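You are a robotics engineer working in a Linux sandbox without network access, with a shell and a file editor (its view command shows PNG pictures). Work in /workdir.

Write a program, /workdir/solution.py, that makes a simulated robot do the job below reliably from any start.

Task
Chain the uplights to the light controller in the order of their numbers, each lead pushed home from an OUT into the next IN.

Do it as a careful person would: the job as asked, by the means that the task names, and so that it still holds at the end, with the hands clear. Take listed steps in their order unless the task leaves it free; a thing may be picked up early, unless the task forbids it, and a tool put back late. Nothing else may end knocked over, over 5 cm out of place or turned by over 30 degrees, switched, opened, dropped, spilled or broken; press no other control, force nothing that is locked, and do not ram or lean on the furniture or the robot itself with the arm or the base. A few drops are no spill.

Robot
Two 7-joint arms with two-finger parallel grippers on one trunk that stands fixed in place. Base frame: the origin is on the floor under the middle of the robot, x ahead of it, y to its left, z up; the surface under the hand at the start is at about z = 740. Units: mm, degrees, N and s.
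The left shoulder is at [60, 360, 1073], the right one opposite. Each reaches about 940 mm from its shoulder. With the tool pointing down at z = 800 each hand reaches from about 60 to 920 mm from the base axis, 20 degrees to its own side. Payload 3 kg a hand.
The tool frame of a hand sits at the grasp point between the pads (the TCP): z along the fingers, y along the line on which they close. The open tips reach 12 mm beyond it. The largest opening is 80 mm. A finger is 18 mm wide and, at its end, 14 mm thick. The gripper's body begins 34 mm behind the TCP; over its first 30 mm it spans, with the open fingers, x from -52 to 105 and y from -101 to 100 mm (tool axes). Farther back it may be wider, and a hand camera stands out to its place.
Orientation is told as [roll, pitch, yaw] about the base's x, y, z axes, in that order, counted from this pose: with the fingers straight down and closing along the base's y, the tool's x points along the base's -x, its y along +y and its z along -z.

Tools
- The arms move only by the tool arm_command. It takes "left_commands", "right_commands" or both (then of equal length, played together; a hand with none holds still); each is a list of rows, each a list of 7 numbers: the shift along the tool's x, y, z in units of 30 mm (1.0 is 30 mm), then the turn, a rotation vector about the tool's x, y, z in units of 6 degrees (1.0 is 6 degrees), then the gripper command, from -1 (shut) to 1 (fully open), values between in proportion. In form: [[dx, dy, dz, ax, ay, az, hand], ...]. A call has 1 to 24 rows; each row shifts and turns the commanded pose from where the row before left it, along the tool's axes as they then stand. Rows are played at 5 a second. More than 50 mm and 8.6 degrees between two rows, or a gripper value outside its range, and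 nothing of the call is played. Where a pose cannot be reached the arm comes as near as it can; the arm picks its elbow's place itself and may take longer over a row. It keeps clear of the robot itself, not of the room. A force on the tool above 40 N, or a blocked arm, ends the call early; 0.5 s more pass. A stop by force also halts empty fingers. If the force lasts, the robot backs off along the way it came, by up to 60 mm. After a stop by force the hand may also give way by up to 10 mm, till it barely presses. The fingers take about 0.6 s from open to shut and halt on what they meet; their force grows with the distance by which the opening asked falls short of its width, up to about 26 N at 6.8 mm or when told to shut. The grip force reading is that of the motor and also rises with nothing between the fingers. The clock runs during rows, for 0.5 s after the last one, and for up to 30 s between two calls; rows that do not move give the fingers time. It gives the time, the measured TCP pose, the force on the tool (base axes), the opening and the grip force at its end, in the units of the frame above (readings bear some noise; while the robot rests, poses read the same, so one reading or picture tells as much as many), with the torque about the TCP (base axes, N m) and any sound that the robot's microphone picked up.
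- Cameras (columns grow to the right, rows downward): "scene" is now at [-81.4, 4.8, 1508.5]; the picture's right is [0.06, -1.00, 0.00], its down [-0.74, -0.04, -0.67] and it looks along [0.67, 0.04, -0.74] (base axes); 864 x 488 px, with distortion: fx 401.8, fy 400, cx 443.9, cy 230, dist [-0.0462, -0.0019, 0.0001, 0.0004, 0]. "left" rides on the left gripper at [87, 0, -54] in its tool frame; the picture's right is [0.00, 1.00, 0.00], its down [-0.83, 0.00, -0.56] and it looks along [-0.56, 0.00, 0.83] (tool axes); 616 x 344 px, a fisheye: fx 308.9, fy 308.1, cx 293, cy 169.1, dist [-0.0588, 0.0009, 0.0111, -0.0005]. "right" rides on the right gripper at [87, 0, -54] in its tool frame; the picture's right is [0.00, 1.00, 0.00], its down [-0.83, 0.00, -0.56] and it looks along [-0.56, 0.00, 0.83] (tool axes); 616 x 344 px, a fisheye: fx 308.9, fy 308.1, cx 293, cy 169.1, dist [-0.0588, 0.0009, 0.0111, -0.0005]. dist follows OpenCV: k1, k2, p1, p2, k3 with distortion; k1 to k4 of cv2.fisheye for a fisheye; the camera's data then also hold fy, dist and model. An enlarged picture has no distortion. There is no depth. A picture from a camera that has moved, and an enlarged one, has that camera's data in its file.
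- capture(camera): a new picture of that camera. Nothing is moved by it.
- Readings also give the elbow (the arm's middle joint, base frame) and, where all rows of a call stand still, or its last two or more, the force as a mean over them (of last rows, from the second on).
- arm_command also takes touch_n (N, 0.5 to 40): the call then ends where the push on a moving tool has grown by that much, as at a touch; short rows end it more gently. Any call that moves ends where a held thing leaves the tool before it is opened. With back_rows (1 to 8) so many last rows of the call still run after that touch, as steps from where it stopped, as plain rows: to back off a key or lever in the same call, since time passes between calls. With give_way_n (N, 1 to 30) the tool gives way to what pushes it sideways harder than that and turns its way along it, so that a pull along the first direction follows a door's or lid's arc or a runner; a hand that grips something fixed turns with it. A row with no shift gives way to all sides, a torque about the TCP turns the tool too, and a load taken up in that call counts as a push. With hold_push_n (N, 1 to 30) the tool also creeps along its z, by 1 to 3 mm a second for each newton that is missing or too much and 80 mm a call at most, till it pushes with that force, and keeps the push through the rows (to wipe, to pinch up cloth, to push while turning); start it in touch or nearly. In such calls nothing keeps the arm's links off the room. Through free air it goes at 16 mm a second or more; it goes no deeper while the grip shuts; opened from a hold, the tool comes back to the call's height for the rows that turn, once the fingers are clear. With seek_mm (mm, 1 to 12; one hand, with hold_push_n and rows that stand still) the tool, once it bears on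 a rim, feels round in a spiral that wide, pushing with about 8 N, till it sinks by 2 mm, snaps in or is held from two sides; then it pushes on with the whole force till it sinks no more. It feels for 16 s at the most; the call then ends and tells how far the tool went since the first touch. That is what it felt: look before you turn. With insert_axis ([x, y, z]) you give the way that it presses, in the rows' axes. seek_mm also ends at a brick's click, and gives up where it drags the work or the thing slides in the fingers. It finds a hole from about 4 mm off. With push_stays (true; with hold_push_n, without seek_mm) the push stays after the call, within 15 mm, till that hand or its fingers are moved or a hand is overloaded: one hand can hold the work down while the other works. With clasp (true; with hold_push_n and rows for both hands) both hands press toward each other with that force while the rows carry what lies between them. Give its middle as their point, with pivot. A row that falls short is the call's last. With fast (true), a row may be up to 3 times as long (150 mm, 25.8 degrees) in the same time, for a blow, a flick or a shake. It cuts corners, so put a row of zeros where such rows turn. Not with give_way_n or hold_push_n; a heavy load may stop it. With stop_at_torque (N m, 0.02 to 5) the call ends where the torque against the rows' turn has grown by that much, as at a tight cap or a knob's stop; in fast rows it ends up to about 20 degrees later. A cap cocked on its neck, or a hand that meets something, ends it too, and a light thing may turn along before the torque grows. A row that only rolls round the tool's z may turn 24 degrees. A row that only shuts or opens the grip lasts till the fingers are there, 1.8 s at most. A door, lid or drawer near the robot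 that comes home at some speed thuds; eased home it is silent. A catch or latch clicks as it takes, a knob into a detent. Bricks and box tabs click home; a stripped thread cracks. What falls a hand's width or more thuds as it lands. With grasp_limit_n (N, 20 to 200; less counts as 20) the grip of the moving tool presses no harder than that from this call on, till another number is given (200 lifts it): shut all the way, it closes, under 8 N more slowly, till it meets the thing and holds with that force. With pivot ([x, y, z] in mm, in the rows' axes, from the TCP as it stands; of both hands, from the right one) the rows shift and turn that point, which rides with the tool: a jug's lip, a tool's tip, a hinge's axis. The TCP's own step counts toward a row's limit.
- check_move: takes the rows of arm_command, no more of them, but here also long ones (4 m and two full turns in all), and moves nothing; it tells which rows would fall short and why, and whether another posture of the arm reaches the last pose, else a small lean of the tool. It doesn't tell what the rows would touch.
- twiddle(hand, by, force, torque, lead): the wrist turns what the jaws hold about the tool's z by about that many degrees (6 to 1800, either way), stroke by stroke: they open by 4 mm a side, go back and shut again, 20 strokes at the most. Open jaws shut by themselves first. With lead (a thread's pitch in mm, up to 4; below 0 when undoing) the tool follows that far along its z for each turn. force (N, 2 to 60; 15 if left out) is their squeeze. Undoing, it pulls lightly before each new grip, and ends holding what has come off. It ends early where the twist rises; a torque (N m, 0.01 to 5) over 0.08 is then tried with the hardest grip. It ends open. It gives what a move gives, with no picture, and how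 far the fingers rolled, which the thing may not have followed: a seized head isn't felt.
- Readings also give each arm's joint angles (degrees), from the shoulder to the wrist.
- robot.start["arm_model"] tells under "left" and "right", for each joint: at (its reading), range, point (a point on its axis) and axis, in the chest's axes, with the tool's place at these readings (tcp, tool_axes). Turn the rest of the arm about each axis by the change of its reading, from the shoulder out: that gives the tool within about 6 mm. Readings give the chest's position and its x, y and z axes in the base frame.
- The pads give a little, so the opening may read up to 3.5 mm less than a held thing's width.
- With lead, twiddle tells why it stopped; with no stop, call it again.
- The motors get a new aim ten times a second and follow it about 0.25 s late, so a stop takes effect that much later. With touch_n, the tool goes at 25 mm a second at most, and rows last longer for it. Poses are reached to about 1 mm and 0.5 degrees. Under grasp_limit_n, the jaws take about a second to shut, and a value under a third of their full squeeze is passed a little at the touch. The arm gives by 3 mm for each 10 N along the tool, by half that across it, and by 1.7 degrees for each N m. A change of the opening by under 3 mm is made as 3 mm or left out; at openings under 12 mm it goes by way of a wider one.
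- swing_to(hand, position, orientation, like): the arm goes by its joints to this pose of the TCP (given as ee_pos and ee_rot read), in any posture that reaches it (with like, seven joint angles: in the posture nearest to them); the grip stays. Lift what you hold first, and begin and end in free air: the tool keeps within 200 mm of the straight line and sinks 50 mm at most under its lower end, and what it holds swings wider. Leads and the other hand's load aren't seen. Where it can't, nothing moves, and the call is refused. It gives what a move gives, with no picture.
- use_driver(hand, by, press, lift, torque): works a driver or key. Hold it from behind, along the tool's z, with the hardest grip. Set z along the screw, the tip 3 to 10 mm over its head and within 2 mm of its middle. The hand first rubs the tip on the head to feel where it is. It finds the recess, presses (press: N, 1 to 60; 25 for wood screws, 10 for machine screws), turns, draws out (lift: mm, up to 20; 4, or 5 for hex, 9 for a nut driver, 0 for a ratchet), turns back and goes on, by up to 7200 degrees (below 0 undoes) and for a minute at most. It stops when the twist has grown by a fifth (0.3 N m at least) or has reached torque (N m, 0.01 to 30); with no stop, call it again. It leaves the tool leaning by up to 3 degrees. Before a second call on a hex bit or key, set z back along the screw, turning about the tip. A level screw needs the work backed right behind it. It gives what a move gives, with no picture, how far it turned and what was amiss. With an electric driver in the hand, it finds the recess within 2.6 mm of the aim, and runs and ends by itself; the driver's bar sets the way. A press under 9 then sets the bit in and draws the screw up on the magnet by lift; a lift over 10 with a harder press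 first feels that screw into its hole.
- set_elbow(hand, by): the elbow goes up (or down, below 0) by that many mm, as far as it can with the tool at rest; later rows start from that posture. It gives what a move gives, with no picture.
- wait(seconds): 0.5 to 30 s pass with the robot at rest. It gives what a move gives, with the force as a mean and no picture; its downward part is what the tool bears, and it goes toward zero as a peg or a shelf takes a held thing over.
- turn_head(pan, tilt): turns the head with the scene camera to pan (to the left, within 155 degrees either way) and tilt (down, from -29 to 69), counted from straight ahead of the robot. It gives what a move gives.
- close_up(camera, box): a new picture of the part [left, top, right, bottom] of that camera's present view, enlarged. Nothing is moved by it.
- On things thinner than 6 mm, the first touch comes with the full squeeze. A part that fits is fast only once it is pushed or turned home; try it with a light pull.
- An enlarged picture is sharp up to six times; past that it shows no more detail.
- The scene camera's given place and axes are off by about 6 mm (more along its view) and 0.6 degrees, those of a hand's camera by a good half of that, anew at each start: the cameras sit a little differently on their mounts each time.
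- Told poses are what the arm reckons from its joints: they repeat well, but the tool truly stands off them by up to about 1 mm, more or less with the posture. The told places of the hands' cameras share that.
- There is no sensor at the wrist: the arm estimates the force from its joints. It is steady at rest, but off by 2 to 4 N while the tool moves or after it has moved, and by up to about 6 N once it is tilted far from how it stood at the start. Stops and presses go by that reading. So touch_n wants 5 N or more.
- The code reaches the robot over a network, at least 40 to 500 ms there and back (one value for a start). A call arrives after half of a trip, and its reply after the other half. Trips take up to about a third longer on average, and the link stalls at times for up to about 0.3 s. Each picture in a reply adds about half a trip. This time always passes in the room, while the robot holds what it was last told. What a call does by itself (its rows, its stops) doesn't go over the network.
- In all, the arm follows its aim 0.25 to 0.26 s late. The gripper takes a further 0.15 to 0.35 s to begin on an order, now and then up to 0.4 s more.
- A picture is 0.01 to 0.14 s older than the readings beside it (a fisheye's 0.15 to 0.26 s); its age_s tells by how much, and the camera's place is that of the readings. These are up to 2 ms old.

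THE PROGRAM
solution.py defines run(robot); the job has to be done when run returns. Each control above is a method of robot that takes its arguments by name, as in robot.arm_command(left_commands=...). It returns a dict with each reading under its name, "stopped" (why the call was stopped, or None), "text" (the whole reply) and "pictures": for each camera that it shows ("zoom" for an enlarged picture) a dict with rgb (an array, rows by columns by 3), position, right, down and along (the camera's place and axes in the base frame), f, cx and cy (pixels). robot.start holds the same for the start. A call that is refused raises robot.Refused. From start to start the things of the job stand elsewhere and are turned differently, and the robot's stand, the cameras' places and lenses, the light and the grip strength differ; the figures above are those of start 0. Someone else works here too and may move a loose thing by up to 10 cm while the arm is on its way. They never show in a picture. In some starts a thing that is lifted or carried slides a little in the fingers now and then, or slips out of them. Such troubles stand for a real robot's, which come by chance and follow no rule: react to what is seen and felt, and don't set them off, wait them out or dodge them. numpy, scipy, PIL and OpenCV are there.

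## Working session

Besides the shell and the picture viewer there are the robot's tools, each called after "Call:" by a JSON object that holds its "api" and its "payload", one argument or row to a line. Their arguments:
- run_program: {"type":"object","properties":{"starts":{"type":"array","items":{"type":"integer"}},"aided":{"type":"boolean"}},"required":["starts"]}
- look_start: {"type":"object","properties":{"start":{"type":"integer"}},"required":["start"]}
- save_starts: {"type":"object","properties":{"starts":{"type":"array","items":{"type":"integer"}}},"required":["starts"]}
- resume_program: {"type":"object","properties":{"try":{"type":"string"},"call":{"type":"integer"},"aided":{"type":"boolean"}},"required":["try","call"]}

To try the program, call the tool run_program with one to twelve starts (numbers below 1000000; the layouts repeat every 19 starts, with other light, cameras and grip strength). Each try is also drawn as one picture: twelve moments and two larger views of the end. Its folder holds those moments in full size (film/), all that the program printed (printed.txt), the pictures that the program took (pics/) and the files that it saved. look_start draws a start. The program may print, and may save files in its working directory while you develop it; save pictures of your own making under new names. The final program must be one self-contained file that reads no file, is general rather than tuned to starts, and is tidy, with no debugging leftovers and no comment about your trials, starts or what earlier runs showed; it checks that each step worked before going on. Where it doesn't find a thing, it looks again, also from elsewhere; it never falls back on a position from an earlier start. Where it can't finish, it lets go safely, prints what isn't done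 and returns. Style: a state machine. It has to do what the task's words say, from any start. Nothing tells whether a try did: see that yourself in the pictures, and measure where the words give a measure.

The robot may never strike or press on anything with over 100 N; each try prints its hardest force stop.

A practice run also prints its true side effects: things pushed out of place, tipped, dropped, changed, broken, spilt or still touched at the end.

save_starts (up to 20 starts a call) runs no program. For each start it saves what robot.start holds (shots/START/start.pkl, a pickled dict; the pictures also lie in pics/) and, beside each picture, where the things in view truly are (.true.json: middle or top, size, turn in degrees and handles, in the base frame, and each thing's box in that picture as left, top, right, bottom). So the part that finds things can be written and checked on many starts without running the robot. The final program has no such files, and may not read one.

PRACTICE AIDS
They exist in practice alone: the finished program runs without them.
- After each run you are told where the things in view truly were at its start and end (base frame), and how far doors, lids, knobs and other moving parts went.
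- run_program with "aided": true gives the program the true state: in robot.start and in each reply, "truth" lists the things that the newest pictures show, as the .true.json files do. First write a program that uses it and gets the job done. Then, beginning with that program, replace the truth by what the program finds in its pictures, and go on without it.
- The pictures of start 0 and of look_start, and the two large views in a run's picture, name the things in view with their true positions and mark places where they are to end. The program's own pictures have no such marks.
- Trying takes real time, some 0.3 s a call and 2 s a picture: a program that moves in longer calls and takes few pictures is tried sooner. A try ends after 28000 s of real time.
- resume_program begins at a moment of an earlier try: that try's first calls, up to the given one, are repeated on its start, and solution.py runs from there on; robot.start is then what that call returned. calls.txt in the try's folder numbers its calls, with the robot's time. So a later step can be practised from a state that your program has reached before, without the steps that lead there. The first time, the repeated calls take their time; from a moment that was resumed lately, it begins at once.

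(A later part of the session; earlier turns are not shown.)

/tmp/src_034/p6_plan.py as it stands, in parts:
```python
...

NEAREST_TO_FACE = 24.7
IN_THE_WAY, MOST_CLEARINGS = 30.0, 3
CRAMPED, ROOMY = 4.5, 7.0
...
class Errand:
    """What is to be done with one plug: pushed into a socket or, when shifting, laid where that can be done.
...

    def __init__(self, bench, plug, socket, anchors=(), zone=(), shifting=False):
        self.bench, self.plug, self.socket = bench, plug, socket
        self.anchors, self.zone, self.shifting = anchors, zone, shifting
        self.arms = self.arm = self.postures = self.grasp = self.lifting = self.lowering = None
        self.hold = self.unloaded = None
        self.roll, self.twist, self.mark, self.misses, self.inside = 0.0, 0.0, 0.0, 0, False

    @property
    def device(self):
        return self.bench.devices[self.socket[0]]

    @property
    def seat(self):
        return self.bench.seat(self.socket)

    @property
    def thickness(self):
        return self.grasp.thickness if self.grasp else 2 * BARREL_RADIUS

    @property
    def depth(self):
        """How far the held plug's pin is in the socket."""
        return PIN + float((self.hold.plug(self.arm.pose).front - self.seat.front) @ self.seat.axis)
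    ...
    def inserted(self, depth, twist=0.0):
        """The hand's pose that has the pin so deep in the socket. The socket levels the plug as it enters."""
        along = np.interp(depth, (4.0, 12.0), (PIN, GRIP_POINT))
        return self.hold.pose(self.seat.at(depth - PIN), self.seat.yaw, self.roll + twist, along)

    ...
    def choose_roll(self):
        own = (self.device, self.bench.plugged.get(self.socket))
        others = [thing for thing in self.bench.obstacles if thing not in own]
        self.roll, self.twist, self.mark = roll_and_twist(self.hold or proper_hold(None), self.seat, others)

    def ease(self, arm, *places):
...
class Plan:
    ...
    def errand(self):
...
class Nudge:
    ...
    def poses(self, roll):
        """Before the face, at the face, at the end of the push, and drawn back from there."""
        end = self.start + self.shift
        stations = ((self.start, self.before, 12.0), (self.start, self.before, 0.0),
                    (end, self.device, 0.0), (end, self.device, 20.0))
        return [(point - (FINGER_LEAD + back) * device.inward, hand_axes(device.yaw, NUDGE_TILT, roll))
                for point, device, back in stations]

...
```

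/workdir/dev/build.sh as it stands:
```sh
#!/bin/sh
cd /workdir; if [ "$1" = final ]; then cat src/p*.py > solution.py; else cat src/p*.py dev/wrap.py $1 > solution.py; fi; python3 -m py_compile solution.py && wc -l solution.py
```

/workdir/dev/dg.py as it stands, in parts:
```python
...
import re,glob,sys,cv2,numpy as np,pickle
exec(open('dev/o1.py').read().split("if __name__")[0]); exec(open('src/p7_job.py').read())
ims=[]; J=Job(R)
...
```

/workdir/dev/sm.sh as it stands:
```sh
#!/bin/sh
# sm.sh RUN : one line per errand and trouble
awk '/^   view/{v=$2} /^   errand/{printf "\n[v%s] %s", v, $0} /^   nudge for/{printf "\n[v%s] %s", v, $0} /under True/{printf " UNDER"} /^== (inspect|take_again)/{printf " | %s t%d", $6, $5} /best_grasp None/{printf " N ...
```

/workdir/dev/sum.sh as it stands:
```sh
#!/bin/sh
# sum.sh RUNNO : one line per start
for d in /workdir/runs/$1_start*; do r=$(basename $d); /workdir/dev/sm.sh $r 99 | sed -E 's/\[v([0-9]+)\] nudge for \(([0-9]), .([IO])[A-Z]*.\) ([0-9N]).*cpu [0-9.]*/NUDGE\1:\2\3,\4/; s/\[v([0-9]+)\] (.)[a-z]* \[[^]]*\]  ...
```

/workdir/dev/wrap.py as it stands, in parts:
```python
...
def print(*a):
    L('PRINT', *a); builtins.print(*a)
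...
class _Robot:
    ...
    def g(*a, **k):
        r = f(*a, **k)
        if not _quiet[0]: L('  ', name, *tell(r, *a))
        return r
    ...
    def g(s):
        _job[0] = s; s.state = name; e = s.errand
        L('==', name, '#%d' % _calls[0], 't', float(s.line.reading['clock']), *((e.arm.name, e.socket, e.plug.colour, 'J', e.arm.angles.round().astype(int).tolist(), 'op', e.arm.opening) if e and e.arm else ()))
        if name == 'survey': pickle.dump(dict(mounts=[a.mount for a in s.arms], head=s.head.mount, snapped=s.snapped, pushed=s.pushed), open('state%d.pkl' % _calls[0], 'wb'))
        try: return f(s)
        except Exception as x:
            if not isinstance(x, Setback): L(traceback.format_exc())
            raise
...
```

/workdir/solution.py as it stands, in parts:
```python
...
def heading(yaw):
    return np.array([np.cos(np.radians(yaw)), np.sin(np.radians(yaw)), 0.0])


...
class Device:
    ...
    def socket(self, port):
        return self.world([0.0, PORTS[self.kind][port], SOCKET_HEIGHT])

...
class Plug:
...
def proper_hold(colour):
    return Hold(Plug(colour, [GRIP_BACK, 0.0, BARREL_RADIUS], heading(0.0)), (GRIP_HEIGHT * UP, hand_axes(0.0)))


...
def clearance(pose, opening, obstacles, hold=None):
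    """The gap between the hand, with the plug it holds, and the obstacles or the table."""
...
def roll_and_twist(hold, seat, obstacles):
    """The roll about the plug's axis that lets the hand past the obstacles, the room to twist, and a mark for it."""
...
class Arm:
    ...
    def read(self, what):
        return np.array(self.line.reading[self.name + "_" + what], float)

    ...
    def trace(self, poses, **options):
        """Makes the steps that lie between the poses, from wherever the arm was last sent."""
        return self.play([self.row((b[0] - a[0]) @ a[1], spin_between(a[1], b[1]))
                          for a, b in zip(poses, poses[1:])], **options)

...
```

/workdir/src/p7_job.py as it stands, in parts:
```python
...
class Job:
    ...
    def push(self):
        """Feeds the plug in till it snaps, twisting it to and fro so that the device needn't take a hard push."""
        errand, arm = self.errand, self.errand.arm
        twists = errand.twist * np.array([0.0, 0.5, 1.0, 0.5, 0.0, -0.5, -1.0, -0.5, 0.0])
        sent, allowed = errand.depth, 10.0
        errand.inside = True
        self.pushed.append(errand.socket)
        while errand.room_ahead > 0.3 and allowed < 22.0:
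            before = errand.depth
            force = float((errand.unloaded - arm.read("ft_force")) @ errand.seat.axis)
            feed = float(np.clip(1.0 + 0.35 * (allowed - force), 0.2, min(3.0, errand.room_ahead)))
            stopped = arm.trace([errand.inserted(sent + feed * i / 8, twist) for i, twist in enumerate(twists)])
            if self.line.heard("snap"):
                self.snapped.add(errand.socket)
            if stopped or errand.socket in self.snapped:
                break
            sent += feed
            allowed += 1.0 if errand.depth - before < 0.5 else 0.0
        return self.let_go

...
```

```bash
cd /workdir && python3 - <<'E'
def sub(p,a,b):
    s=open(p).read(); assert s.count(a)==1,(p,a); open(p,'w').write(s.replace(a,b))
sub('src/p6_plan.py','''NEAREST_TO_FACE = 24.7
''','''NEAREST_TO_FACE, NEAREST_TO_NEIGHBOUR = 24.7, 2.0
STROKE = np.array([0.5, 1.0, 0.5, 0.0, -0.5, -1.0, -0.5, 0.0])
''')
sub('src/p6_plan.py','''    @property
    def thickness(self):
''','''    @property
    def neighbours(self):
        return [thing for thing in self.bench.obstacles
                if thing not in (self.device, self.bench.plugged.get(self.socket))]

    @property
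    def thickness(self):
''')
sub('src/p6_plan.py','''        own = (self.device, self.bench.plugged.get(self.socket))
        others = [thing for thing in self.bench.obstacles if thing not in own]
        self.roll, self.twist, self.mark = roll_and_twist(self.hold or proper_hold(None), self.seat, others)
''','''        self.roll, self.twist, self.mark = roll_and_twist(self.hold or proper_hold(None), self.seat, self.neighbours)

    def stroke(self, depth):
        """The twists of one stroke to and fro, cut short where the hand would come too near a neighbour."""
        twists = np.linspace(-self.twist, self.twist, 17)
        gaps = np.array([clearance(self.inserted(depth, twist), self.thickness, self.neighbours) for twist in twists])
        free = twists[gaps > min(NEAREST_TO_NEIGHBOUR, gaps.max() - 1.0)]
        return np.clip(self.twist * STROKE, min(free.min(), self.twist / 2), max(free.max(), -self.twist / 2))
''')
sub('src/p7_job.py','''        twists = errand.twist * np.array([0.0, 0.5, 1.0, 0.5, 0.0, -0.5, -1.0, -0.5, 0.0])
        sent, allowed = errand.depth, 10.0
''','''        sent, allowed, poses = errand.depth, 10.0, [errand.inserted(errand.depth)]
''')
sub('src/p7_job.py','''            stopped = arm.trace([errand.inserted(sent + feed * i / 8, twist) for i, twist in enumerate(twists)])
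''','''            poses = poses[-1:] + [errand.inserted(sent + feed * row / len(STROKE), twist)
                                  for row, twist in enumerate(errand.stroke(before + feed), 1)]
            stopped = arm.trace(poses)
''')
E
dev/build.sh final; awk 'length>120' solution.py; cat > dev/st.py <<'E'
exec(open('solution.py').read())
def dev(m,yaw,n): return Device('uplight',np.array([*m,740.])-62.5*heading(yaw),yaw,n)
class B:
    def seat(s,k): d=s.devices[k[0]]; return Plug(None,d.socket(k[1]),d.inward)
    @property
    def obstacles(s): return s.devices[1:]+list(s.plugged.values())
for name,ds,pl,sock in (('L13',[dev((781,37),2,1),dev((812,191),-1,2),dev((813,-111),-1,3)],[(1,'IN'),(1,'OUT'),(2,'IN'),(2,'OUT')],(3,'IN')),
   ('L13b',[dev((781,37),2,1),dev((812,191),-1,2),dev((813,-111),-1,3)],[(1,'IN'),(1,'OUT'),(2,'IN')],(2,'OUT')),
   ('L9',[dev((741,-48),-5,1),dev((719,101),0,2),dev((705,-221),0,3)],[(2,'IN')],(1,'IN')),
   ('L4',[dev((777,-156),-3,1),dev((807,-1),3,2),dev((850,-333),-4,3)],[(1,'IN'),(1,'OUT'),(2,'IN')],(2,'OUT')),
   ('L10',[dev((808,-61),-8,1),dev((795,96),-5,2),dev((802,-211),1,3)],[(2,'IN')],(1,'IN'))):
    b=B(); b.devices=[None]+ds; b.plugged={k:b.seat(k) for k in pl}
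    e=Errand(b,None,sock); e.hold=proper_hold(None); e.choose_roll(); print(name,e.roll,e.twist,round(e.mark,1))
    for d in (16,22,28,30,32,34,36,38):
        t=e.stroke(d); g=lambda ts: round(min(clearance(e.inserted(d,x),14.6,e.neighbours) for x in np.linspace(min(ts),max(ts),9)),1)
        print('  ',d,t.min(),t.max(),'gap',g(t),'was',g(e.twist*STROKE))
E
python3 dev/st.py
```

```text
1953 solution.py
L13 34.5 12.0 7.6
   16 -12.0 12.0 gap 4.4 was 4.4
   22 -12.0 12.0 gap 4.4 was 4.4
   28 -12.0 12.0 gap 4.4 was 4.4
   30 -12.0 12.0 gap 2.7 was 2.7
   32 0.0 12.0 gap 2.7 was 0.8
   34 1.5 12.0 gap 2.4 was -1.2
   36 3.0 12.0 gap 3.0 was -3.2
   38 4.5 12.0 gap 4.2 was -5.2
L13b 0.0 12.0 8.3
   16 -12.0 12.0 gap 8.3 was 8.3
   22 -12.0 12.0 gap 7.1 was 7.1
   28 -12.0 12.0 gap 5.2 was 5.2
   30 -12.0 12.0 gap 3.2 was 3.2
   32 -12.0 12.0 gap 1.2 was 1.2
   34 -12.0 12.0 gap -0.8 was -0.8
   36 -12.0 12.0 gap -2.8 was -2.8
   38 -12.0 12.0 gap -4.8 was -4.8
L9 34.5 12.0 8.1
   16 -12.0 12.0 gap 4.4 was 4.4
   22 -12.0 12.0 gap 4.4 was 4.4
   28 -12.0 12.0 gap 4.4 was 4.4
   30 -12.0 12.0 gap 4.0 was 4.0
   32 -12.0 12.0 gap 2.0 was 2.0
   34 1.5 12.0 gap 2.6 was 0.0
   36 3.0 12.0 gap 2.2 was -2.0
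   38 4.5 12.0 gap 2.7 was -4.0
L4 -24.0 12.0 5.5
   16 -12.0 12.0 gap 10.0 was 10.0
   22 -12.0 12.0 gap 5.5 was 5.5
   28 -10.5 12.0 gap 2.8 was 1.8
   30 -10.5 3.0 gap 2.1 was 0.8
   32 -9.0 -6.0 gap 1.5 was -1.1
   34 -10.5 -6.0 gap -0.5 was -3.1
   36 -10.5 -6.0 gap -2.4 was -5.1
   38 -10.5 -6.0 gap -4.4 was -7.1
L10 34.5 12.0 7.8
   16 -12.0 12.0 gap 4.4 was 4.4
   22 -12.0 12.0 gap 4.4 was 4.4
   28 -12.0 12.0 gap 4.4 was 4.4
   30 -12.0 12.0 gap 2.9 was 2.9
   32 -4.5 12.0 gap 2.2 was 0.9
   34 -1.5 12.0 gap 3.2 was -1.1
   36 0.0 12.0 gap 3.9 was -3.1
   38 0.0 12.0 gap 2.9 was -5.1
```

```bash
cd /workdir && dev/build.sh && python3 -c "
print([(s,s%19) for s in [329469,572901,199,218,203,200,194,213,192,196,197,205]])"
```

```text
2075 solution.py
[(329469, 9), (572901, 13), (199, 9), (218, 9), (203, 13), (200, 10), (194, 4), (213, 4), (192, 2), (196, 6), (197, 7), (205, 15)]
```

Call:
{"api": "run_program", "payload": {
  "starts": [329469,572901,199,218,203,200,194,213,192,196,197,205],
  "aided": false
}}

```text
start 329469: the program ran to its end; ended at 448 s after 232 calls; force stops 0; side effects: none; picture: runs/041_start329469/film.png
truly, at the start (base frame, mm): red lead middle [453.0, 320.0, 743.0]; red plug middle [594.0, 405.0, 747.0], turned -99.0 degrees; red plug middle [562.0, 198.0, 747.0], turned -99.0 degrees; blue lead middle [426.0, -5.0, 743.0]; blue plug middle [535.0, 117.0, 747.0], turned -82.0 degrees; blue plug middle [566.0, -90.0, 747.0], turned -82.0 degrees; yellow lead middle [440.0, -256.0, 743.0]; yellow plug middle [583.0, -174.0, 747.0], turned -100.0 degrees; yellow plug middle [547.0, -381.0, 747.0], turned -100.0 degrees; uplight middle [705.0, -221.0, 819.0], turned -90.0 degrees; uplight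 middle [719.0, 101.0, 819.0], turned -90.0 degrees; light controller middle [740.0, 290.0, 785.0], turned -91.0 degrees; uplight middle [741.0, -48.0, 819.0], turned -95.0 degrees
truly, at the end (base frame, mm): red lead middle [549.0, 121.0, 771.0]; red plug middle [661.0, 247.0, 790.0], turned -91.0 degrees; red plug middle [674.0, -11.0, 790.0], turned -95.0 degrees; blue lead middle [535.0, 32.0, 763.0]; blue plug middle [649.0, 132.0, 790.0], turned -90.0 degrees; blue plug middle [668.0, -72.0, 790.0], turned -95.0 degrees; yellow lead middle [525.0, -59.0, 766.0]; yellow plug middle [649.0, 70.0, 790.0], turned -90.0 degrees; yellow plug middle [635.0, -190.0, 790.0], turned -90.0 degrees

start 572901: the program ran to its end; ended at 517 s after 253 calls; force stops 0; side effects: none; picture: runs/041_start572901/film.png
truly, at the start (base frame, mm): red lead middle [426.0, 381.0, 741.0]; red plug middle [536.0, 502.0, 747.0], turned -82.0 degrees; red plug middle [565.0, 295.0, 747.0], turned -82.0 degrees; blue lead middle [508.0, 179.0, 743.0]; blue plug middle [664.0, 231.0, 747.0], turned -111.0 degrees; blue plug middle [588.0, 35.0, 747.0], turned -111.0 degrees; yellow lead middle [404.0, -23.0, 736.0]; yellow plug middle [521.0, 91.0, 748.0], turned -85.0 degrees; yellow plug middle [539.0, -116.0, 747.0], turned -85.0 degrees; uplight middle [812.0, -111.0, 819.0], turned -91.0 degrees; uplight middle [781.0, 37.0, 819.0], turned -88.0 degrees
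truly, at the end (base frame, mm): red lead middle [600.0, 202.0, 765.0]; red plug middle [714.0, 338.0, 790.0], turned -89.0 degrees; red plug middle [711.0, 67.0, 790.0], turned -89.0 degrees; blue lead middle [607.0, 120.0, 763.0]; blue plug middle [743.0, 224.0, 790.0], turned -91.0 degrees; blue plug middle [713.0, 5.0, 790.0], turned -89.0 degrees; yellow lead middle [621.0, 46.0, 772.0]; yellow plug middle [742.0, 162.0, 790.0], turned -91.0 degrees; yellow plug middle [743.0, -79.0, 790.0], turned -90.0 degrees

start 199: the program ran to its end; ended at 513 s after 246 calls; force stops 0; side effects: none; picture: runs/041_start199/film.png
truly, at the start (base frame, mm): red lead middle [453.0, 321.0, 743.0]; red plug middle [594.0, 405.0, 747.0], turned -99.0 degrees; red plug middle [562.0, 198.0, 747.0], turned -99.0 degrees; blue lead middle [426.0, -5.0, 743.0]; blue plug middle [535.0, 117.0, 747.0], turned -82.0 degrees; blue plug middle [566.0, -90.0, 747.0], turned -81.0 degrees; yellow lead middle [440.0, -256.0, 743.0]; yellow plug middle [583.0, -174.0, 747.0], turned -100.0 degrees; yellow plug middle [547.0, -381.0, 747.0], turned -100.0 degrees; uplight middle [706.0, -220.0, 819.0], turned -90.0 degrees; light controller middle [740.0, 290.0, 785.0], turned -91.0 degrees; uplight middle [719.0, 101.0, 819.0], turned -90.0 degrees; uplight middle [741.0, -48.0, 819.0], turned -95.0 degrees
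truly, at the end (base frame, mm): red lead middle [549.0, 122.0, 771.0]; red plug middle [662.0, 247.0, 790.0], turned -91.0 degrees; red plug middle [675.0, -10.0, 790.0], turned -95.0 degrees; blue lead middle [535.0, 33.0, 763.0]; blue plug middle [649.0, 132.0, 790.0], turned -90.0 degrees; blue plug middle [668.0, -72.0, 790.0], turned -95.0 degrees; yellow lead middle [526.0, -59.0, 766.0]; yellow plug middle [648.0, 70.0, 790.0], turned -90.0 degrees; yellow plug middle [636.0, -190.0, 790.0], turned -90.0 degrees

start 218: the program ran to its end; ended at 441 s after 228 calls; force stops 0; side effects: none; picture: runs/041_start218/film.png
truly, at the start (base frame, mm): red lead middle [453.0, 320.0, 743.0]; red plug middle [594.0, 405.0, 747.0], turned -99.0 degrees; red plug middle [562.0, 198.0, 747.0], turned -99.0 degrees; blue lead middle [426.0, -5.0, 743.0]; blue plug middle [535.0, 117.0, 747.0], turned -82.0 degrees; blue plug middle [566.0, -90.0, 747.0], turned -82.0 degrees; yellow lead middle [440.0, -256.0, 743.0]; yellow plug middle [583.0, -174.0, 747.0], turned -100.0 degrees; yellow plug middle [547.0, -381.0, 747.0], turned -100.0 degrees; uplight middle [719.0, 101.0, 819.0], turned -90.0 degrees; light controller middle [740.0, 290.0, 785.0], turned -91.0 degrees; uplight middle [705.0, -221.0, 819.0], turned -90.0 degrees; uplight middle [741.0, -48.0, 819.0], turned -95.0 degrees; wiring chart middle [968.0, 395.0, 873.0], turned -82.0 degrees
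truly, at the end (base frame, mm): red lead middle [549.0, 122.0, 771.0]; red plug middle [662.0, 247.0, 790.0], turned -91.0 degrees; red plug middle [674.0, -11.0, 790.0], turned -95.0 degrees; blue lead middle [534.0, 32.0, 763.0]; blue plug middle [648.0, 132.0, 790.0], turned -90.0 degrees; blue plug middle [669.0, -72.0, 790.0], turned -95.0 degrees; yellow lead middle [525.0, -60.0, 766.0]; yellow plug middle [648.0, 70.0, 790.0], turned -90.0 degrees; yellow plug middle [636.0, -190.0, 790.0], turned -90.0 degrees

start 203: the program ran to its end; ended at 500 s after 245 calls; force stops 0; side effects: none; picture: runs/041_start203/film.png
truly, at the start (base frame, mm): red lead middle [426.0, 381.0, 741.0]; red plug middle [536.0, 502.0, 747.0], turned -82.0 degrees; red plug middle [565.0, 295.0, 747.0], turned -82.0 degrees; blue lead middle [508.0, 179.0, 743.0]; blue plug middle [664.0, 231.0, 747.0], turned -111.0 degrees; blue plug middle [588.0, 35.0, 747.0], turned -111.0 degrees; yellow lead middle [404.0, -23.0, 736.0]; yellow plug middle [521.0, 91.0, 748.0], turned -85.0 degrees; yellow plug middle [539.0, -116.0, 747.0], turned -85.0 degrees; uplight middle [812.0, -111.0, 819.0], turned -91.0 degrees; uplight middle [781.0, 37.0, 819.0], turned -88.0 degrees
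truly, at the end (base frame, mm): red lead middle [599.0, 201.0, 765.0]; red plug middle [713.0, 338.0, 790.0], turned -89.0 degrees; red plug middle [710.0, 66.0, 790.0], turned -88.0 degrees; blue lead middle [607.0, 120.0, 763.0]; blue plug middle [744.0, 224.0, 790.0], turned -91.0 degrees; blue plug middle [711.0, 4.0, 790.0], turned -88.0 degrees; yellow lead middle [621.0, 45.0, 772.0]; yellow plug middle [742.0, 162.0, 790.0], turned -91.0 degrees; yellow plug middle [743.0, -79.0, 790.0], turned -90.0 degrees

start 200: the program ran to its end; ended at 522 s after 218 calls; force stops 0; side effects: none; picture: runs/041_start200/film.png
truly, at the start (base frame, mm): red lead middle [431.0, 326.0, 742.0]; red plug middle [590.0, 366.0, 747.0], turned -116.0 degrees; red plug middle [500.0, 177.0, 747.0], turned -115.0 degrees; blue lead middle [499.0, 46.0, 743.0]; blue plug middle [640.0, 131.0, 747.0], turned -98.0 degrees; blue plug middle [609.0, -77.0, 747.0], turned -98.0 degrees; yellow lead middle [511.0, -302.0, 743.0]; yellow plug middle [549.0, -142.0, 747.0], turned -53.0 degrees; yellow plug middle [675.0, -310.0, 747.0], turned -53.0 degrees; light controller middle [786.0, 306.0, 785.0], turned -90.0 degrees; uplight middle [795.0, 96.0, 819.0], turned -95.0 degrees; uplight middle [802.0, -211.0, 819.0], turned -89.0 degrees; uplight middle [808.0, -61.0, 819.0], turned -98.0 degrees
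truly, at the end (base frame, mm): red lead middle [612.0, 122.0, 769.0]; red plug middle [709.0, 261.0, 790.0], turned -90.0 degrees; red plug middle [743.0, -21.0, 790.0], turned -97.0 degrees; blue lead middle [609.0, 35.0, 763.0]; blue plug middle [727.0, 133.0, 790.0], turned -94.0 degrees; blue plug middle [734.0, -83.0, 790.0], turned -97.0 degrees; yellow lead middle [611.0, -54.0, 767.0]; yellow plug middle [723.0, 71.0, 790.0], turned -95.0 degrees; yellow plug middle [732.0, -182.0, 790.0], turned -89.0 degrees

start 194: the program ran to its end; ended at 649 s after 310 calls; force stops 0; side effects: none; picture: runs/041_start194/film.png
truly, at the start (base frame, mm): red lead middle [477.0, 185.0, 743.0]; red plug middle [564.0, 324.0, 747.0], turned -72.0 degrees; red plug middle [630.0, 125.0, 747.0], turned -72.0 degrees; blue lead middle [476.0, -170.0, 744.0]; blue plug middle [614.0, -79.0, 747.0], turned -96.0 degrees; blue plug middle [591.0, -289.0, 748.0], turned -96.0 degrees; yellow lead middle [530.0, -350.0, 743.0]; yellow plug middle [683.0, -289.0, 747.0], turned -108.0 degrees; yellow plug middle [619.0, -489.0, 747.0], turned -108.0 degrees
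truly, at the end (base frame, mm): red lead middle [592.0, 28.0, 767.0]; red plug middle [706.0, 138.0, 790.0], turned -94.0 degrees; red plug middle [718.0, -104.0, 790.0], turned -104.0 degrees; blue lead middle [595.0, -49.0, 764.0]; blue plug middle [736.0, 27.0, 790.0], turned -87.0 degrees; blue plug middle [702.0, -164.0, 790.0], turned -104.0 degrees; yellow lead middle [640.0, -177.0, 779.0]; yellow plug middle [781.0, -298.0, 790.0], turned 86.0 degrees; yellow plug middle [739.0, -35.0, 790.0], turned -87.0 degrees

start 213: the program ran to its end; ended at 672 s after 335 calls; force stops 0; side effects: none; picture: runs/041_start213/film.png
truly, at the start (base frame, mm): red lead middle [477.0, 185.0, 743.0]; red plug middle [564.0, 324.0, 747.0], turned -72.0 degrees; red plug middle [630.0, 125.0, 747.0], turned -72.0 degrees; blue lead middle [476.0, -170.0, 744.0]; blue plug middle [614.0, -79.0, 747.0], turned -96.0 degrees; blue plug middle [591.0, -289.0, 748.0], turned -96.0 degrees; yellow lead middle [530.0, -351.0, 743.0]; yellow plug middle [683.0, -289.0, 747.0], turned -108.0 degrees; yellow plug middle [619.0, -489.0, 747.0], turned -108.0 degrees; light controller middle [786.0, 178.0, 785.0], turned -94.0 degrees; uplight middle [807.0, -1.0, 819.0], turned -87.0 degrees; uplight middle [772.0, -153.0, 819.0], turned -99.0 degrees
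truly, at the end (base frame, mm): red lead middle [592.0, 11.0, 766.0]; red plug middle [705.0, 138.0, 790.0], turned -93.0 degrees; red plug middle [710.0, -123.0, 790.0], turned -92.0 degrees; blue lead middle [599.0, -74.0, 763.0]; blue plug middle [736.0, 27.0, 790.0], turned -87.0 degrees; blue plug middle [707.0, -185.0, 790.0], turned -92.0 degrees; yellow lead middle [640.0, -178.0, 779.0]; yellow plug middle [782.0, -298.0, 790.0], turned 87.0 degrees; yellow plug middle [737.0, -36.0, 790.0], turned -87.0 degrees
Setback in take: the fingers met something above the blue plug

start 192: the program ran to its end; ended at 580 s after 291 calls; force stops 0; side effects: none; picture: runs/041_start192/film.png
truly, at the start (base frame, mm): red lead middle [490.0, 171.0, 744.0]; red plug middle [641.0, 233.0, 747.0], turned -108.0 degrees; red plug middle [579.0, 33.0, 748.0], turned -107.0 degrees; blue lead middle [525.0, -13.0, 743.0]; blue plug middle [638.0, 107.0, 747.0], turned -83.0 degrees; blue plug middle [664.0, -101.0, 747.0], turned -83.0 degrees; yellow lead middle [536.0, -282.0, 743.0]; yellow plug middle [667.0, -183.0, 747.0], turned -92.0 degrees; yellow plug middle [658.0, -392.0, 747.0], turned -92.0 degrees; uplight middle [727.0, -275.0, 819.0], turned -92.0 degrees; uplight middle [833.0, -122.0, 819.0], turned -95.0 degrees
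truly, at the end (base frame, mm): red lead middle [653.0, 49.0, 770.0]; red plug middle [776.0, 184.0, 790.0], turned -84.0 degrees; red plug middle [767.0, -85.0, 790.0], turned -95.0 degrees; blue lead middle [636.0, -30.0, 764.0]; blue plug middle [753.0, 77.0, 790.0], turned -93.0 degrees; blue plug middle [761.0, -147.0, 790.0], turned -96.0 degrees; yellow lead middle [593.0, -98.0, 765.0]; yellow plug middle [751.0, 15.0, 790.0], turned -93.0 degrees; yellow plug middle [658.0, -241.0, 790.0], turned -92.0 degrees
Setback in take: the fingers missed the yellow plug

start 196: the program ran to its end; ended at 468 s after 234 calls; force stops 0; side effects: none; picture: runs/041_start196/film.png
truly, at the start (base frame, mm): red lead middle [403.0, 395.0, 737.0]; red plug middle [539.0, 485.0, 747.0], turned -96.0 degrees; red plug middle [516.0, 278.0, 747.0], turned -96.0 degrees; blue lead middle [470.0, 40.0, 744.0]; blue plug middle [590.0, 142.0, 747.0], turned -89.0 degrees; blue plug middle [605.0, -57.0, 747.0], turned -89.0 degrees; yellow lead middle [499.0, -52.0, 743.0]; yellow plug middle [597.0, 80.0, 747.0], turned -77.0 degrees; yellow plug middle [648.0, -124.0, 747.0], turned -78.0 degrees; uplight middle [832.0, -142.0, 819.0], turned -113.0 degrees; uplight middle [774.0, 40.0, 819.0], turned -83.0 degrees; uplight middle [756.0, 198.0, 819.0], turned -91.0 degrees
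truly, at the end (base frame, mm): red lead middle [596.0, 186.0, 770.0]; red plug middle [725.0, 320.0, 790.0], turned -83.0 degrees; red plug middle [701.0, 62.0, 790.0], turned -83.0 degrees; blue lead middle [580.0, 107.0, 763.0]; blue plug middle [687.0, 231.0, 790.0], turned -91.0 degrees; blue plug middle [709.0, 1.0, 790.0], turned -83.0 degrees; yellow lead middle [625.0, 31.0, 763.0]; yellow plug middle [686.0, 169.0, 790.0], turned -91.0 degrees; yellow plug middle [781.0, -106.0, 790.0], turned -100.0 degrees

start 197: the program ran to its end; ended at 507 s after 235 calls; force stops 0; side effects: none; picture: runs/041_start197/film.png
truly, at the start (base frame, mm): red lead middle [361.0, 252.0, 739.0]; red plug middle [478.0, 367.0, 747.0], turned -85.0 degrees; red plug middle [495.0, 160.0, 747.0], turned -85.0 degrees; blue lead middle [469.0, 36.0, 743.0]; blue plug middle [595.0, 142.0, 747.0], turned -90.0 degrees; blue plug middle [596.0, -68.0, 747.0], turned -90.0 degrees; yellow lead middle [552.0, -280.0, 743.0]; yellow plug middle [706.0, -221.0, 747.0], turned -109.0 degrees; yellow plug middle [638.0, -420.0, 747.0], turned -109.0 degrees; uplight middle [719.0, 93.0, 819.0], turned -82.0 degrees; light controller middle [736.0, 287.0, 785.0], turned -87.0 degrees; uplight middle [718.0, -59.0, 819.0], turned -91.0 degrees; uplight middle [831.0, -214.0, 819.0], turned -82.0 degrees
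truly, at the end (base frame, mm): red lead middle [537.0, 105.0, 770.0]; red plug middle [660.0, 238.0, 790.0], turned -87.0 degrees; red plug middle [648.0, -27.0, 790.0], turned -91.0 degrees; blue lead middle [523.0, 9.0, 762.0]; blue plug middle [646.0, 114.0, 790.0], turned -82.0 degrees; blue plug middle [648.0, -89.0, 790.0], turned -91.0 degrees; yellow lead middle [590.0, -101.0, 780.0]; yellow plug middle [756.0, -194.0, 790.0], turned 99.0 degrees; yellow plug middle [654.0, 52.0, 790.0], turned -81.0 degrees

start 205: the program ran to its end; ended at 580 s after 276 calls; force stops 0; side effects: none; picture: runs/041_start205/film.png
truly, at the start (base frame, mm): red lead middle [518.0, 258.0, 743.0]; red plug middle [596.0, 403.0, 747.0], turned -68.0 degrees; red plug middle [674.0, 208.0, 747.0], turned -68.0 degrees; blue lead middle [509.0, 17.0, 743.0]; blue plug middle [638.0, 113.0, 747.0], turned -94.0 degrees; blue plug middle [632.0, -103.0, 747.0], turned -98.0 degrees; yellow lead middle [564.0, -188.0, 744.0]; yellow plug middle [630.0, -28.0, 747.0], turned -59.0 degrees; yellow plug middle [720.0, -228.0, 747.0], turned -61.0 degrees
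truly, at the end (base frame, mm): red lead middle [638.0, 107.0, 764.0]; red plug middle [753.0, 232.0, 790.0], turned -94.0 degrees; red plug middle [751.0, -29.0, 790.0], turned -93.0 degrees; blue lead middle [650.0, 32.0, 764.0]; blue plug middle [790.0, 128.0, 790.0], turned -95.0 degrees; blue plug middle [748.0, -91.0, 790.0], turned -93.0 degrees; yellow lead middle [696.0, -69.0, 780.0]; yellow plug middle [786.0, 66.0, 790.0], turned -95.0 degrees; yellow plug middle [835.0, -219.0, 790.0], turned -103.0 degrees
```

```bash
cd /workdir; dev/sum.sh 041; python3 dev/q1.py 041 | cut -c1-200; grep -c snap runs/041_*/log.txt | tr '\n' ' '; echo; for s in 192 213; do echo "--- $s"; grep -B16 -A22 'PRINT' runs/041_start$s/log.txt | grep -v 'swing\|posture\|edge' | cut -c1-190; done
```

```text
192: ; NUDGE12:1O,N; 12r>1I aside l SHIFT; NUDGE15:1O,N; 15b>2I l*; 19b>1O aside r SHIFT; 22r>0O l*; 26r>1I r*; 30b>1O r*; 34y>3I r*; 38y>2O r CORD SHIFT; 41y>2O l CORD SHIFT SHED; ! take: the fingers missed the yellow plug; 45y>2O l CORD SHIFT SHED; 48y>2O l*; real 1001.55; 
194: ; NUDGE12:2O,1; 15b>2I l*; 20y>2O aside r SHIFT; 24y>2O aside r SHIFT; 28y>2O aside r SHIFT; 32r>0O l*; 37r>1I r SHED*; 42b>1O r SHIFT; 45b>1O r*; 49y>2O r*; 53y>3I r SHIFT; 56y>3I r*; real 1094.76; 
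196: ; NUDGE12:3I,3; 15b>2I l*; 20y>2O l*; 25r>0O l*; 30r>1I l SHED*; 35b>1O r*; 39y>3I r*; real 947.63; 
197: ; 12b>2I l*; 16r>0O l*; 20r>1I r*; 24b>1O r*; 28y>2O r*; 32y>3I r CORD SHIFT; 35y>3I r*; real 916.40; 
199: ; 12b>2I l*; 16r>0O l*; 20r>1I l SHIFT; 23r>1I r*; 27b>1O r*; 31y>3I r*; 35y>2O r*; real 954.08; 
200: ; 12b>2I l*; 16r>0O l*; 20r>1I r SHED*; 24b>1O r*; 28y>3I r*; 32y>2O l*; real 937.10; 
203: ; 13y>2O aside l PIN SHIFT; 16b>2I l*; 20r>0O l*; 24r>1I l CORD SHIFT; 27r>1I l*; 31b>1O l*; 35y>2O l REFUSED*; 39y>3I r*; real 917.99; 
205: ; NUDGE12:2O,1; NUDGE14:3I,3; 17y>2O aside r SHIFT; 20b>2I l*; 24r>0O l*; 28r>1I l SHIFT SHED; 31r>1I r*; 35b>1O r*; 39y>2O l*; 43y>3I r*; real 979.12; 
213: ; NUDGE12:2O,1; 15b>2I l*; 20y>2O aside r SHIFT; 24y>2O aside r SHIFT; 28y>2O aside r SHIFT; 32r>0O l*; 37r>1I r SHED*; 42b>1O r SHIFT; ! take: the fingers met something above the blue plug; 47b>1O r SHIFT; 50b>1O r*; 54y>2O r*; 58y>3I r SHIFT; 61y>3I r*; real 1121.28; 
218: ; 12b>2I l*; 16r>0O l*; 20r>1I l SHIFT; 23r>1I r*; 27b>1O r*; 31y>3I r*; 35y>2O r*; real 830.26; 
329469: ; 12b>2I l*; 16r>0O l*; 20r>1I l SHIFT; 23r>1I r*; 27b>1O r*; 31y>3I r*; 35y>2O r*; real 851.95; 
572901: ; 13y>2O aside l PIN SHIFT; 16b>2I l*; 20r>0O l*; 24r>1I l CORD SHIFT; 27r>1I l*; 31b>1O l*; 35y>2O l REFUSED*; 39y>3I r*; real 920.35; 
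041_start192 gaps ['2.0', '0.9', '0.6', '1.1', '2.2', '1.5'] 
041_start194 gaps ['-0.2', '0.4', '0.2', '0.7', '1.3', '2.1'] held [-2.2, -1.8, 4.4] p9 s0.88 (yellow -30.00 (3, 'IN') ,)
041_start196 gaps ['-0.2', '-0.1', '-0.3', '0.5', '0.9', '0.5'] 
041_start197 gaps ['0.8', '1.4', '-0.1', '0.2', '1.2', '1.5'] 
041_start199 gaps ['0.3', '0.6', '0.7', '0.8', '2.5', '0.5'] 
041_start200 gaps ['0.1', '0.5', '0.3', '0.7', '1.2', '0.0'] 
041_start203 gaps ['1.0', '0.7', '1.0', '0.6', '1.4', '0.8'] 
041_start205 gaps ['-0.8', '0.6', '0.1', '1.0', '1.1', '1.3'] 
041_start213 gaps ['0.2', '0.2', '-0.1', '0.3', '1.7', '0.6'] held [0.3, 0.9, 4.0] p7 s0.86 (yellow -30.00 (3, 'IN') ,)
041_start218 gaps ['-0.1', '1.6', '0.4', '2.0', '2.7', '0.5'] 
041_start329469 gaps ['1.5', '1.0', '1.3', '0.8', '2.4', '1.6'] 
041_start572901 gaps ['1.4', '0.9', '0.2', '1.8', '2.0', '1.0'] 
runs/041_start192/log.txt:6 runs/041_start194/log.txt:6 runs/041_start196/log.txt:6 runs/041_start197/log.txt:6 runs/041_start199/log.txt:6 runs/041_start200/log.txt:6 runs/041_start203/log.txt:6 runs/041_start205/log.txt:6 runs/041_start213/log.txt:6 runs/041_start218/log.txt:6 runs/041_start329469/log.txt:6 runs/041_start572901/log.txt:6 
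--- 192
   view 41
   devices 0:[779, 230] 5.8 () 1:[771, -117] -5.4 () 2:[759, 46] -2.6 () 3:[664, -273] -2.4 ()
   loose yellow [ 606.9 -128.1  747.3] -45.00 
== plan #227 t 455.00
   errand yellow [ 606.9 -128.1] -45.00 (2, 'OUT')  [[], [], [17]]
   roll_and_twist 0.00 12.00 9.60 clear 21.61
== inspect #227 t 455.00 left (2, 'OUT') yellow J [1, -44, 2, 139, 2, 85, 2] op 23.70
   view 42
   fit_plug [ 608.3 -125.4  747.3] -39.36 share 1.00 moved [ 0.3 -0.3 -0.0] pitch -0.00 dyaw -1.86  | prior 
   best_grasp [567.6 -93.2 747.3] -34.18 0.00 5.00 cost 7.30 skew 5 gap 5.73 clear 48.30
   free_spot [ 593.3 -170.4  747.3] -1.13
   shifting True lifting 4 place [ 541.4 -169.4  753.8] top [ 532.8 -169.5  834.6] 
== take #230 t 465.90 left (2, 'OUT') yellow J [6, 52, 59, 70, -41, 90, 16] op 23.70
PRINT Setback in take: the fingers missed the yellow plug
== recover #235 t 473.50 left (2, 'OUT') yellow J [4, 64, 46, 89, -56, 52, 36] op 6.60
== let_go #235 t 473.50 left (2, 'OUT') yellow J [4, 64, 46, 89, -56, 52, 36] op 6.60
== survey #237 t 477.40
   view 43
   view 44
   view 45
   devices 0:[780, 229] 5.8 () 1:[770, -118] -5.5 () 2:[759, 45] -2.7 () 3:[663, -273] -2.5 ()
   loose yellow [ 608.2 -126.8  747.3] -45.00 
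== plan #243 t 482.90
   errand yellow [ 608.2 -126.8] -45.00 (2, 'OUT')  [[], [], [14]]
   roll_and_twist 0.00 12.00 9.60 clear 21.57
== inspect #243 t 482.90 left (2, 'OUT') yellow J [1, -43, 2, 138, 1, 85, 2] op 23.50
   view 46
   fit_plug [ 609.5 -124.5  747.3] -37.45 share 1.00 moved [-0.5  0.5 -0.0] pitch -0.00 dyaw 0.05  | prior 
   best_grasp [567.9 -93.3 747.3] -34.11 28.00 5.00 cost 7.30 skew 3 gap 13.17 clear 13.80
   free_spot [ 594.5 -169.5  747.3] -1.24
   shifting True lifting 4 place [ 537.9 -168.2  756.5] top [ 515.2 -168.1  834.6] 
== take #246 t 491.90 left (2, 'OUT') yellow J [6, 52, 59, 69, -41, 90, 15] op 23.50
--- 213
   loose yellow [ 709.7 -433.8  747.3] -45.00 
   loose blue [ 584.4 -370.3  747.3] -82.50 
== plan #196 t 388.20
   view 42
   errand blue [ 584.4 -370.3] -82.50 (1, 'OUT')  [[], [213], [114, 26]]
   roll_and_twist 0.00 12.00 9.60 clear 22.04
== inspect #197 t 388.20 right (1, 'OUT') blue J [1, -44, 2, 139, 1, 85, 2] op 23.60
   view 43
   fit_plug [ 582.2 -369.1  747.3] -84.31 share 1.00 moved [-1.3 -0.6 -0.0] pitch -0.00 dyaw -1.81  | prior 
   best_grasp [ 581.2 -359.1  747.3] -84.31 0.00 14.60 cost 4.50 skew 0 gap 0.56 clear 48.30
   free_spot [ 627.2 -264.1  747.3] -1.60
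   shifting True lifting 2 place [ 617.2 -263.8  753.8] top [ 602.2 -263.8  825.0] 
== take #200 t 401.20 right (1, 'OUT') blue J [84, 36, -93, 123, 46, 74, 29] op 23.60
   ! arm_command #204 stopped in row 5 (right hand): the force on the tool changed by as much as was asked; the commanded pose now lies on the row's line, as far along as the tool got None
PRINT Setback in take: the fingers met something above the blue plug
== recover #204 t 408.00 right (1, 'OUT') blue J [63, 58, -59, 124, 76, 48, 38] op 26.40
== let_go #204 t 408.00 right (1, 'OUT') blue J [63, 58, -59, 124, 76, 48, 38] op 26.40
== survey #205 t 410.70
   view 44
   view 45
   view 46
   devices 0:[714, 182] -3.5 () 1:[715, -152] -2.2 () 2:[743, -3] 2.9 () 3:[787, -327] -3.8 ()
   loose yellow [ 629.9 -486.9  747.3] 0.00 
   loose yellow [ 709.2 -432.2  747.3] -45.00 
   loose blue [ 584.0 -368.7  747.3] -82.50 
== plan #211 t 417.10
   view 47
   errand blue [ 584.0 -368.7] -82.50 (1, 'OUT')  [[], [213], [112, 22]]
   roll_and_twist 0.00 12.00 9.60 clear 22.06
== inspect #212 t 417.10 right (1, 'OUT') blue J [1, -44, 2, 139, 1, 85, 2] op 26.40
   view 48
   fit_plug [ 582.0 -369.0  747.3] -84.37 share 1.00 moved [ 0.2 -0.5 -0.0] pitch -0.00 dyaw -1.87  | prior 
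   best_grasp [ 581.0 -359.0  747.3] -99.37 0.00 14.60 cost 6.00 skew -15 gap 2.23 clear 48.30
```

```bash
cd /workdir && dev/build.sh final && awk 'length>120' solution.py | wc -l && rm -rf /tmp/src_042 && cp -r src /tmp/src_042 && cp solution.py /tmp/final_042.py && python3 - <<'E'
import random,glob,re,ast,collections
s=open('solution.py').read(); t=ast.parse(s)
names=collections.Counter(re.findall(r'[A-Za-z_][A-Za-z_0-9]*',s))
print([d for d in [n.name for n in ast.walk(t) if isinstance(n,(ast.FunctionDef,ast.ClassDef))]+[n.id for a in t.body if isinstance(a,ast.Assign) for x in a.targets for n in ast.walk(x) if isinstance(n,ast.Name)] if names[d]<2], 'wrapper' in s, 'pickle' in s)
used={int(d.split('start')[1]) for d in glob.glob('runs/*_start*')}
random.seed(11); L=list(range(19)); random.shuffle(L)
S=[random.randrange(1000,50000)*19+l for l in L]; assert not used&set(S); print(S, L)
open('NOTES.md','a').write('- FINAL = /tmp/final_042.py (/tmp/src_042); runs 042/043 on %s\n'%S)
E
```

```text
1953 solution.py
0
['__str__'] False False
[760423, 512282, 583059, 833246, 939087, 785490, 828457, 215109, 794910, 37692, 676915, 97644, 93147, 63397, 255843, 320261, 765642, 56466, 596690] [5, 4, 6, 1, 12, 11, 0, 10, 7, 15, 2, 3, 9, 13, 8, 16, 18, 17, 14]
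```

```bash
cd /workdir && cmp solution.py /tmp/final_042.py && echo same && wc -l solution.py && ls
```

```text
same
1953 solution.py
__pycache__
dev
log.txt
pics
runs
shots
solution.py
src
start0
v
```

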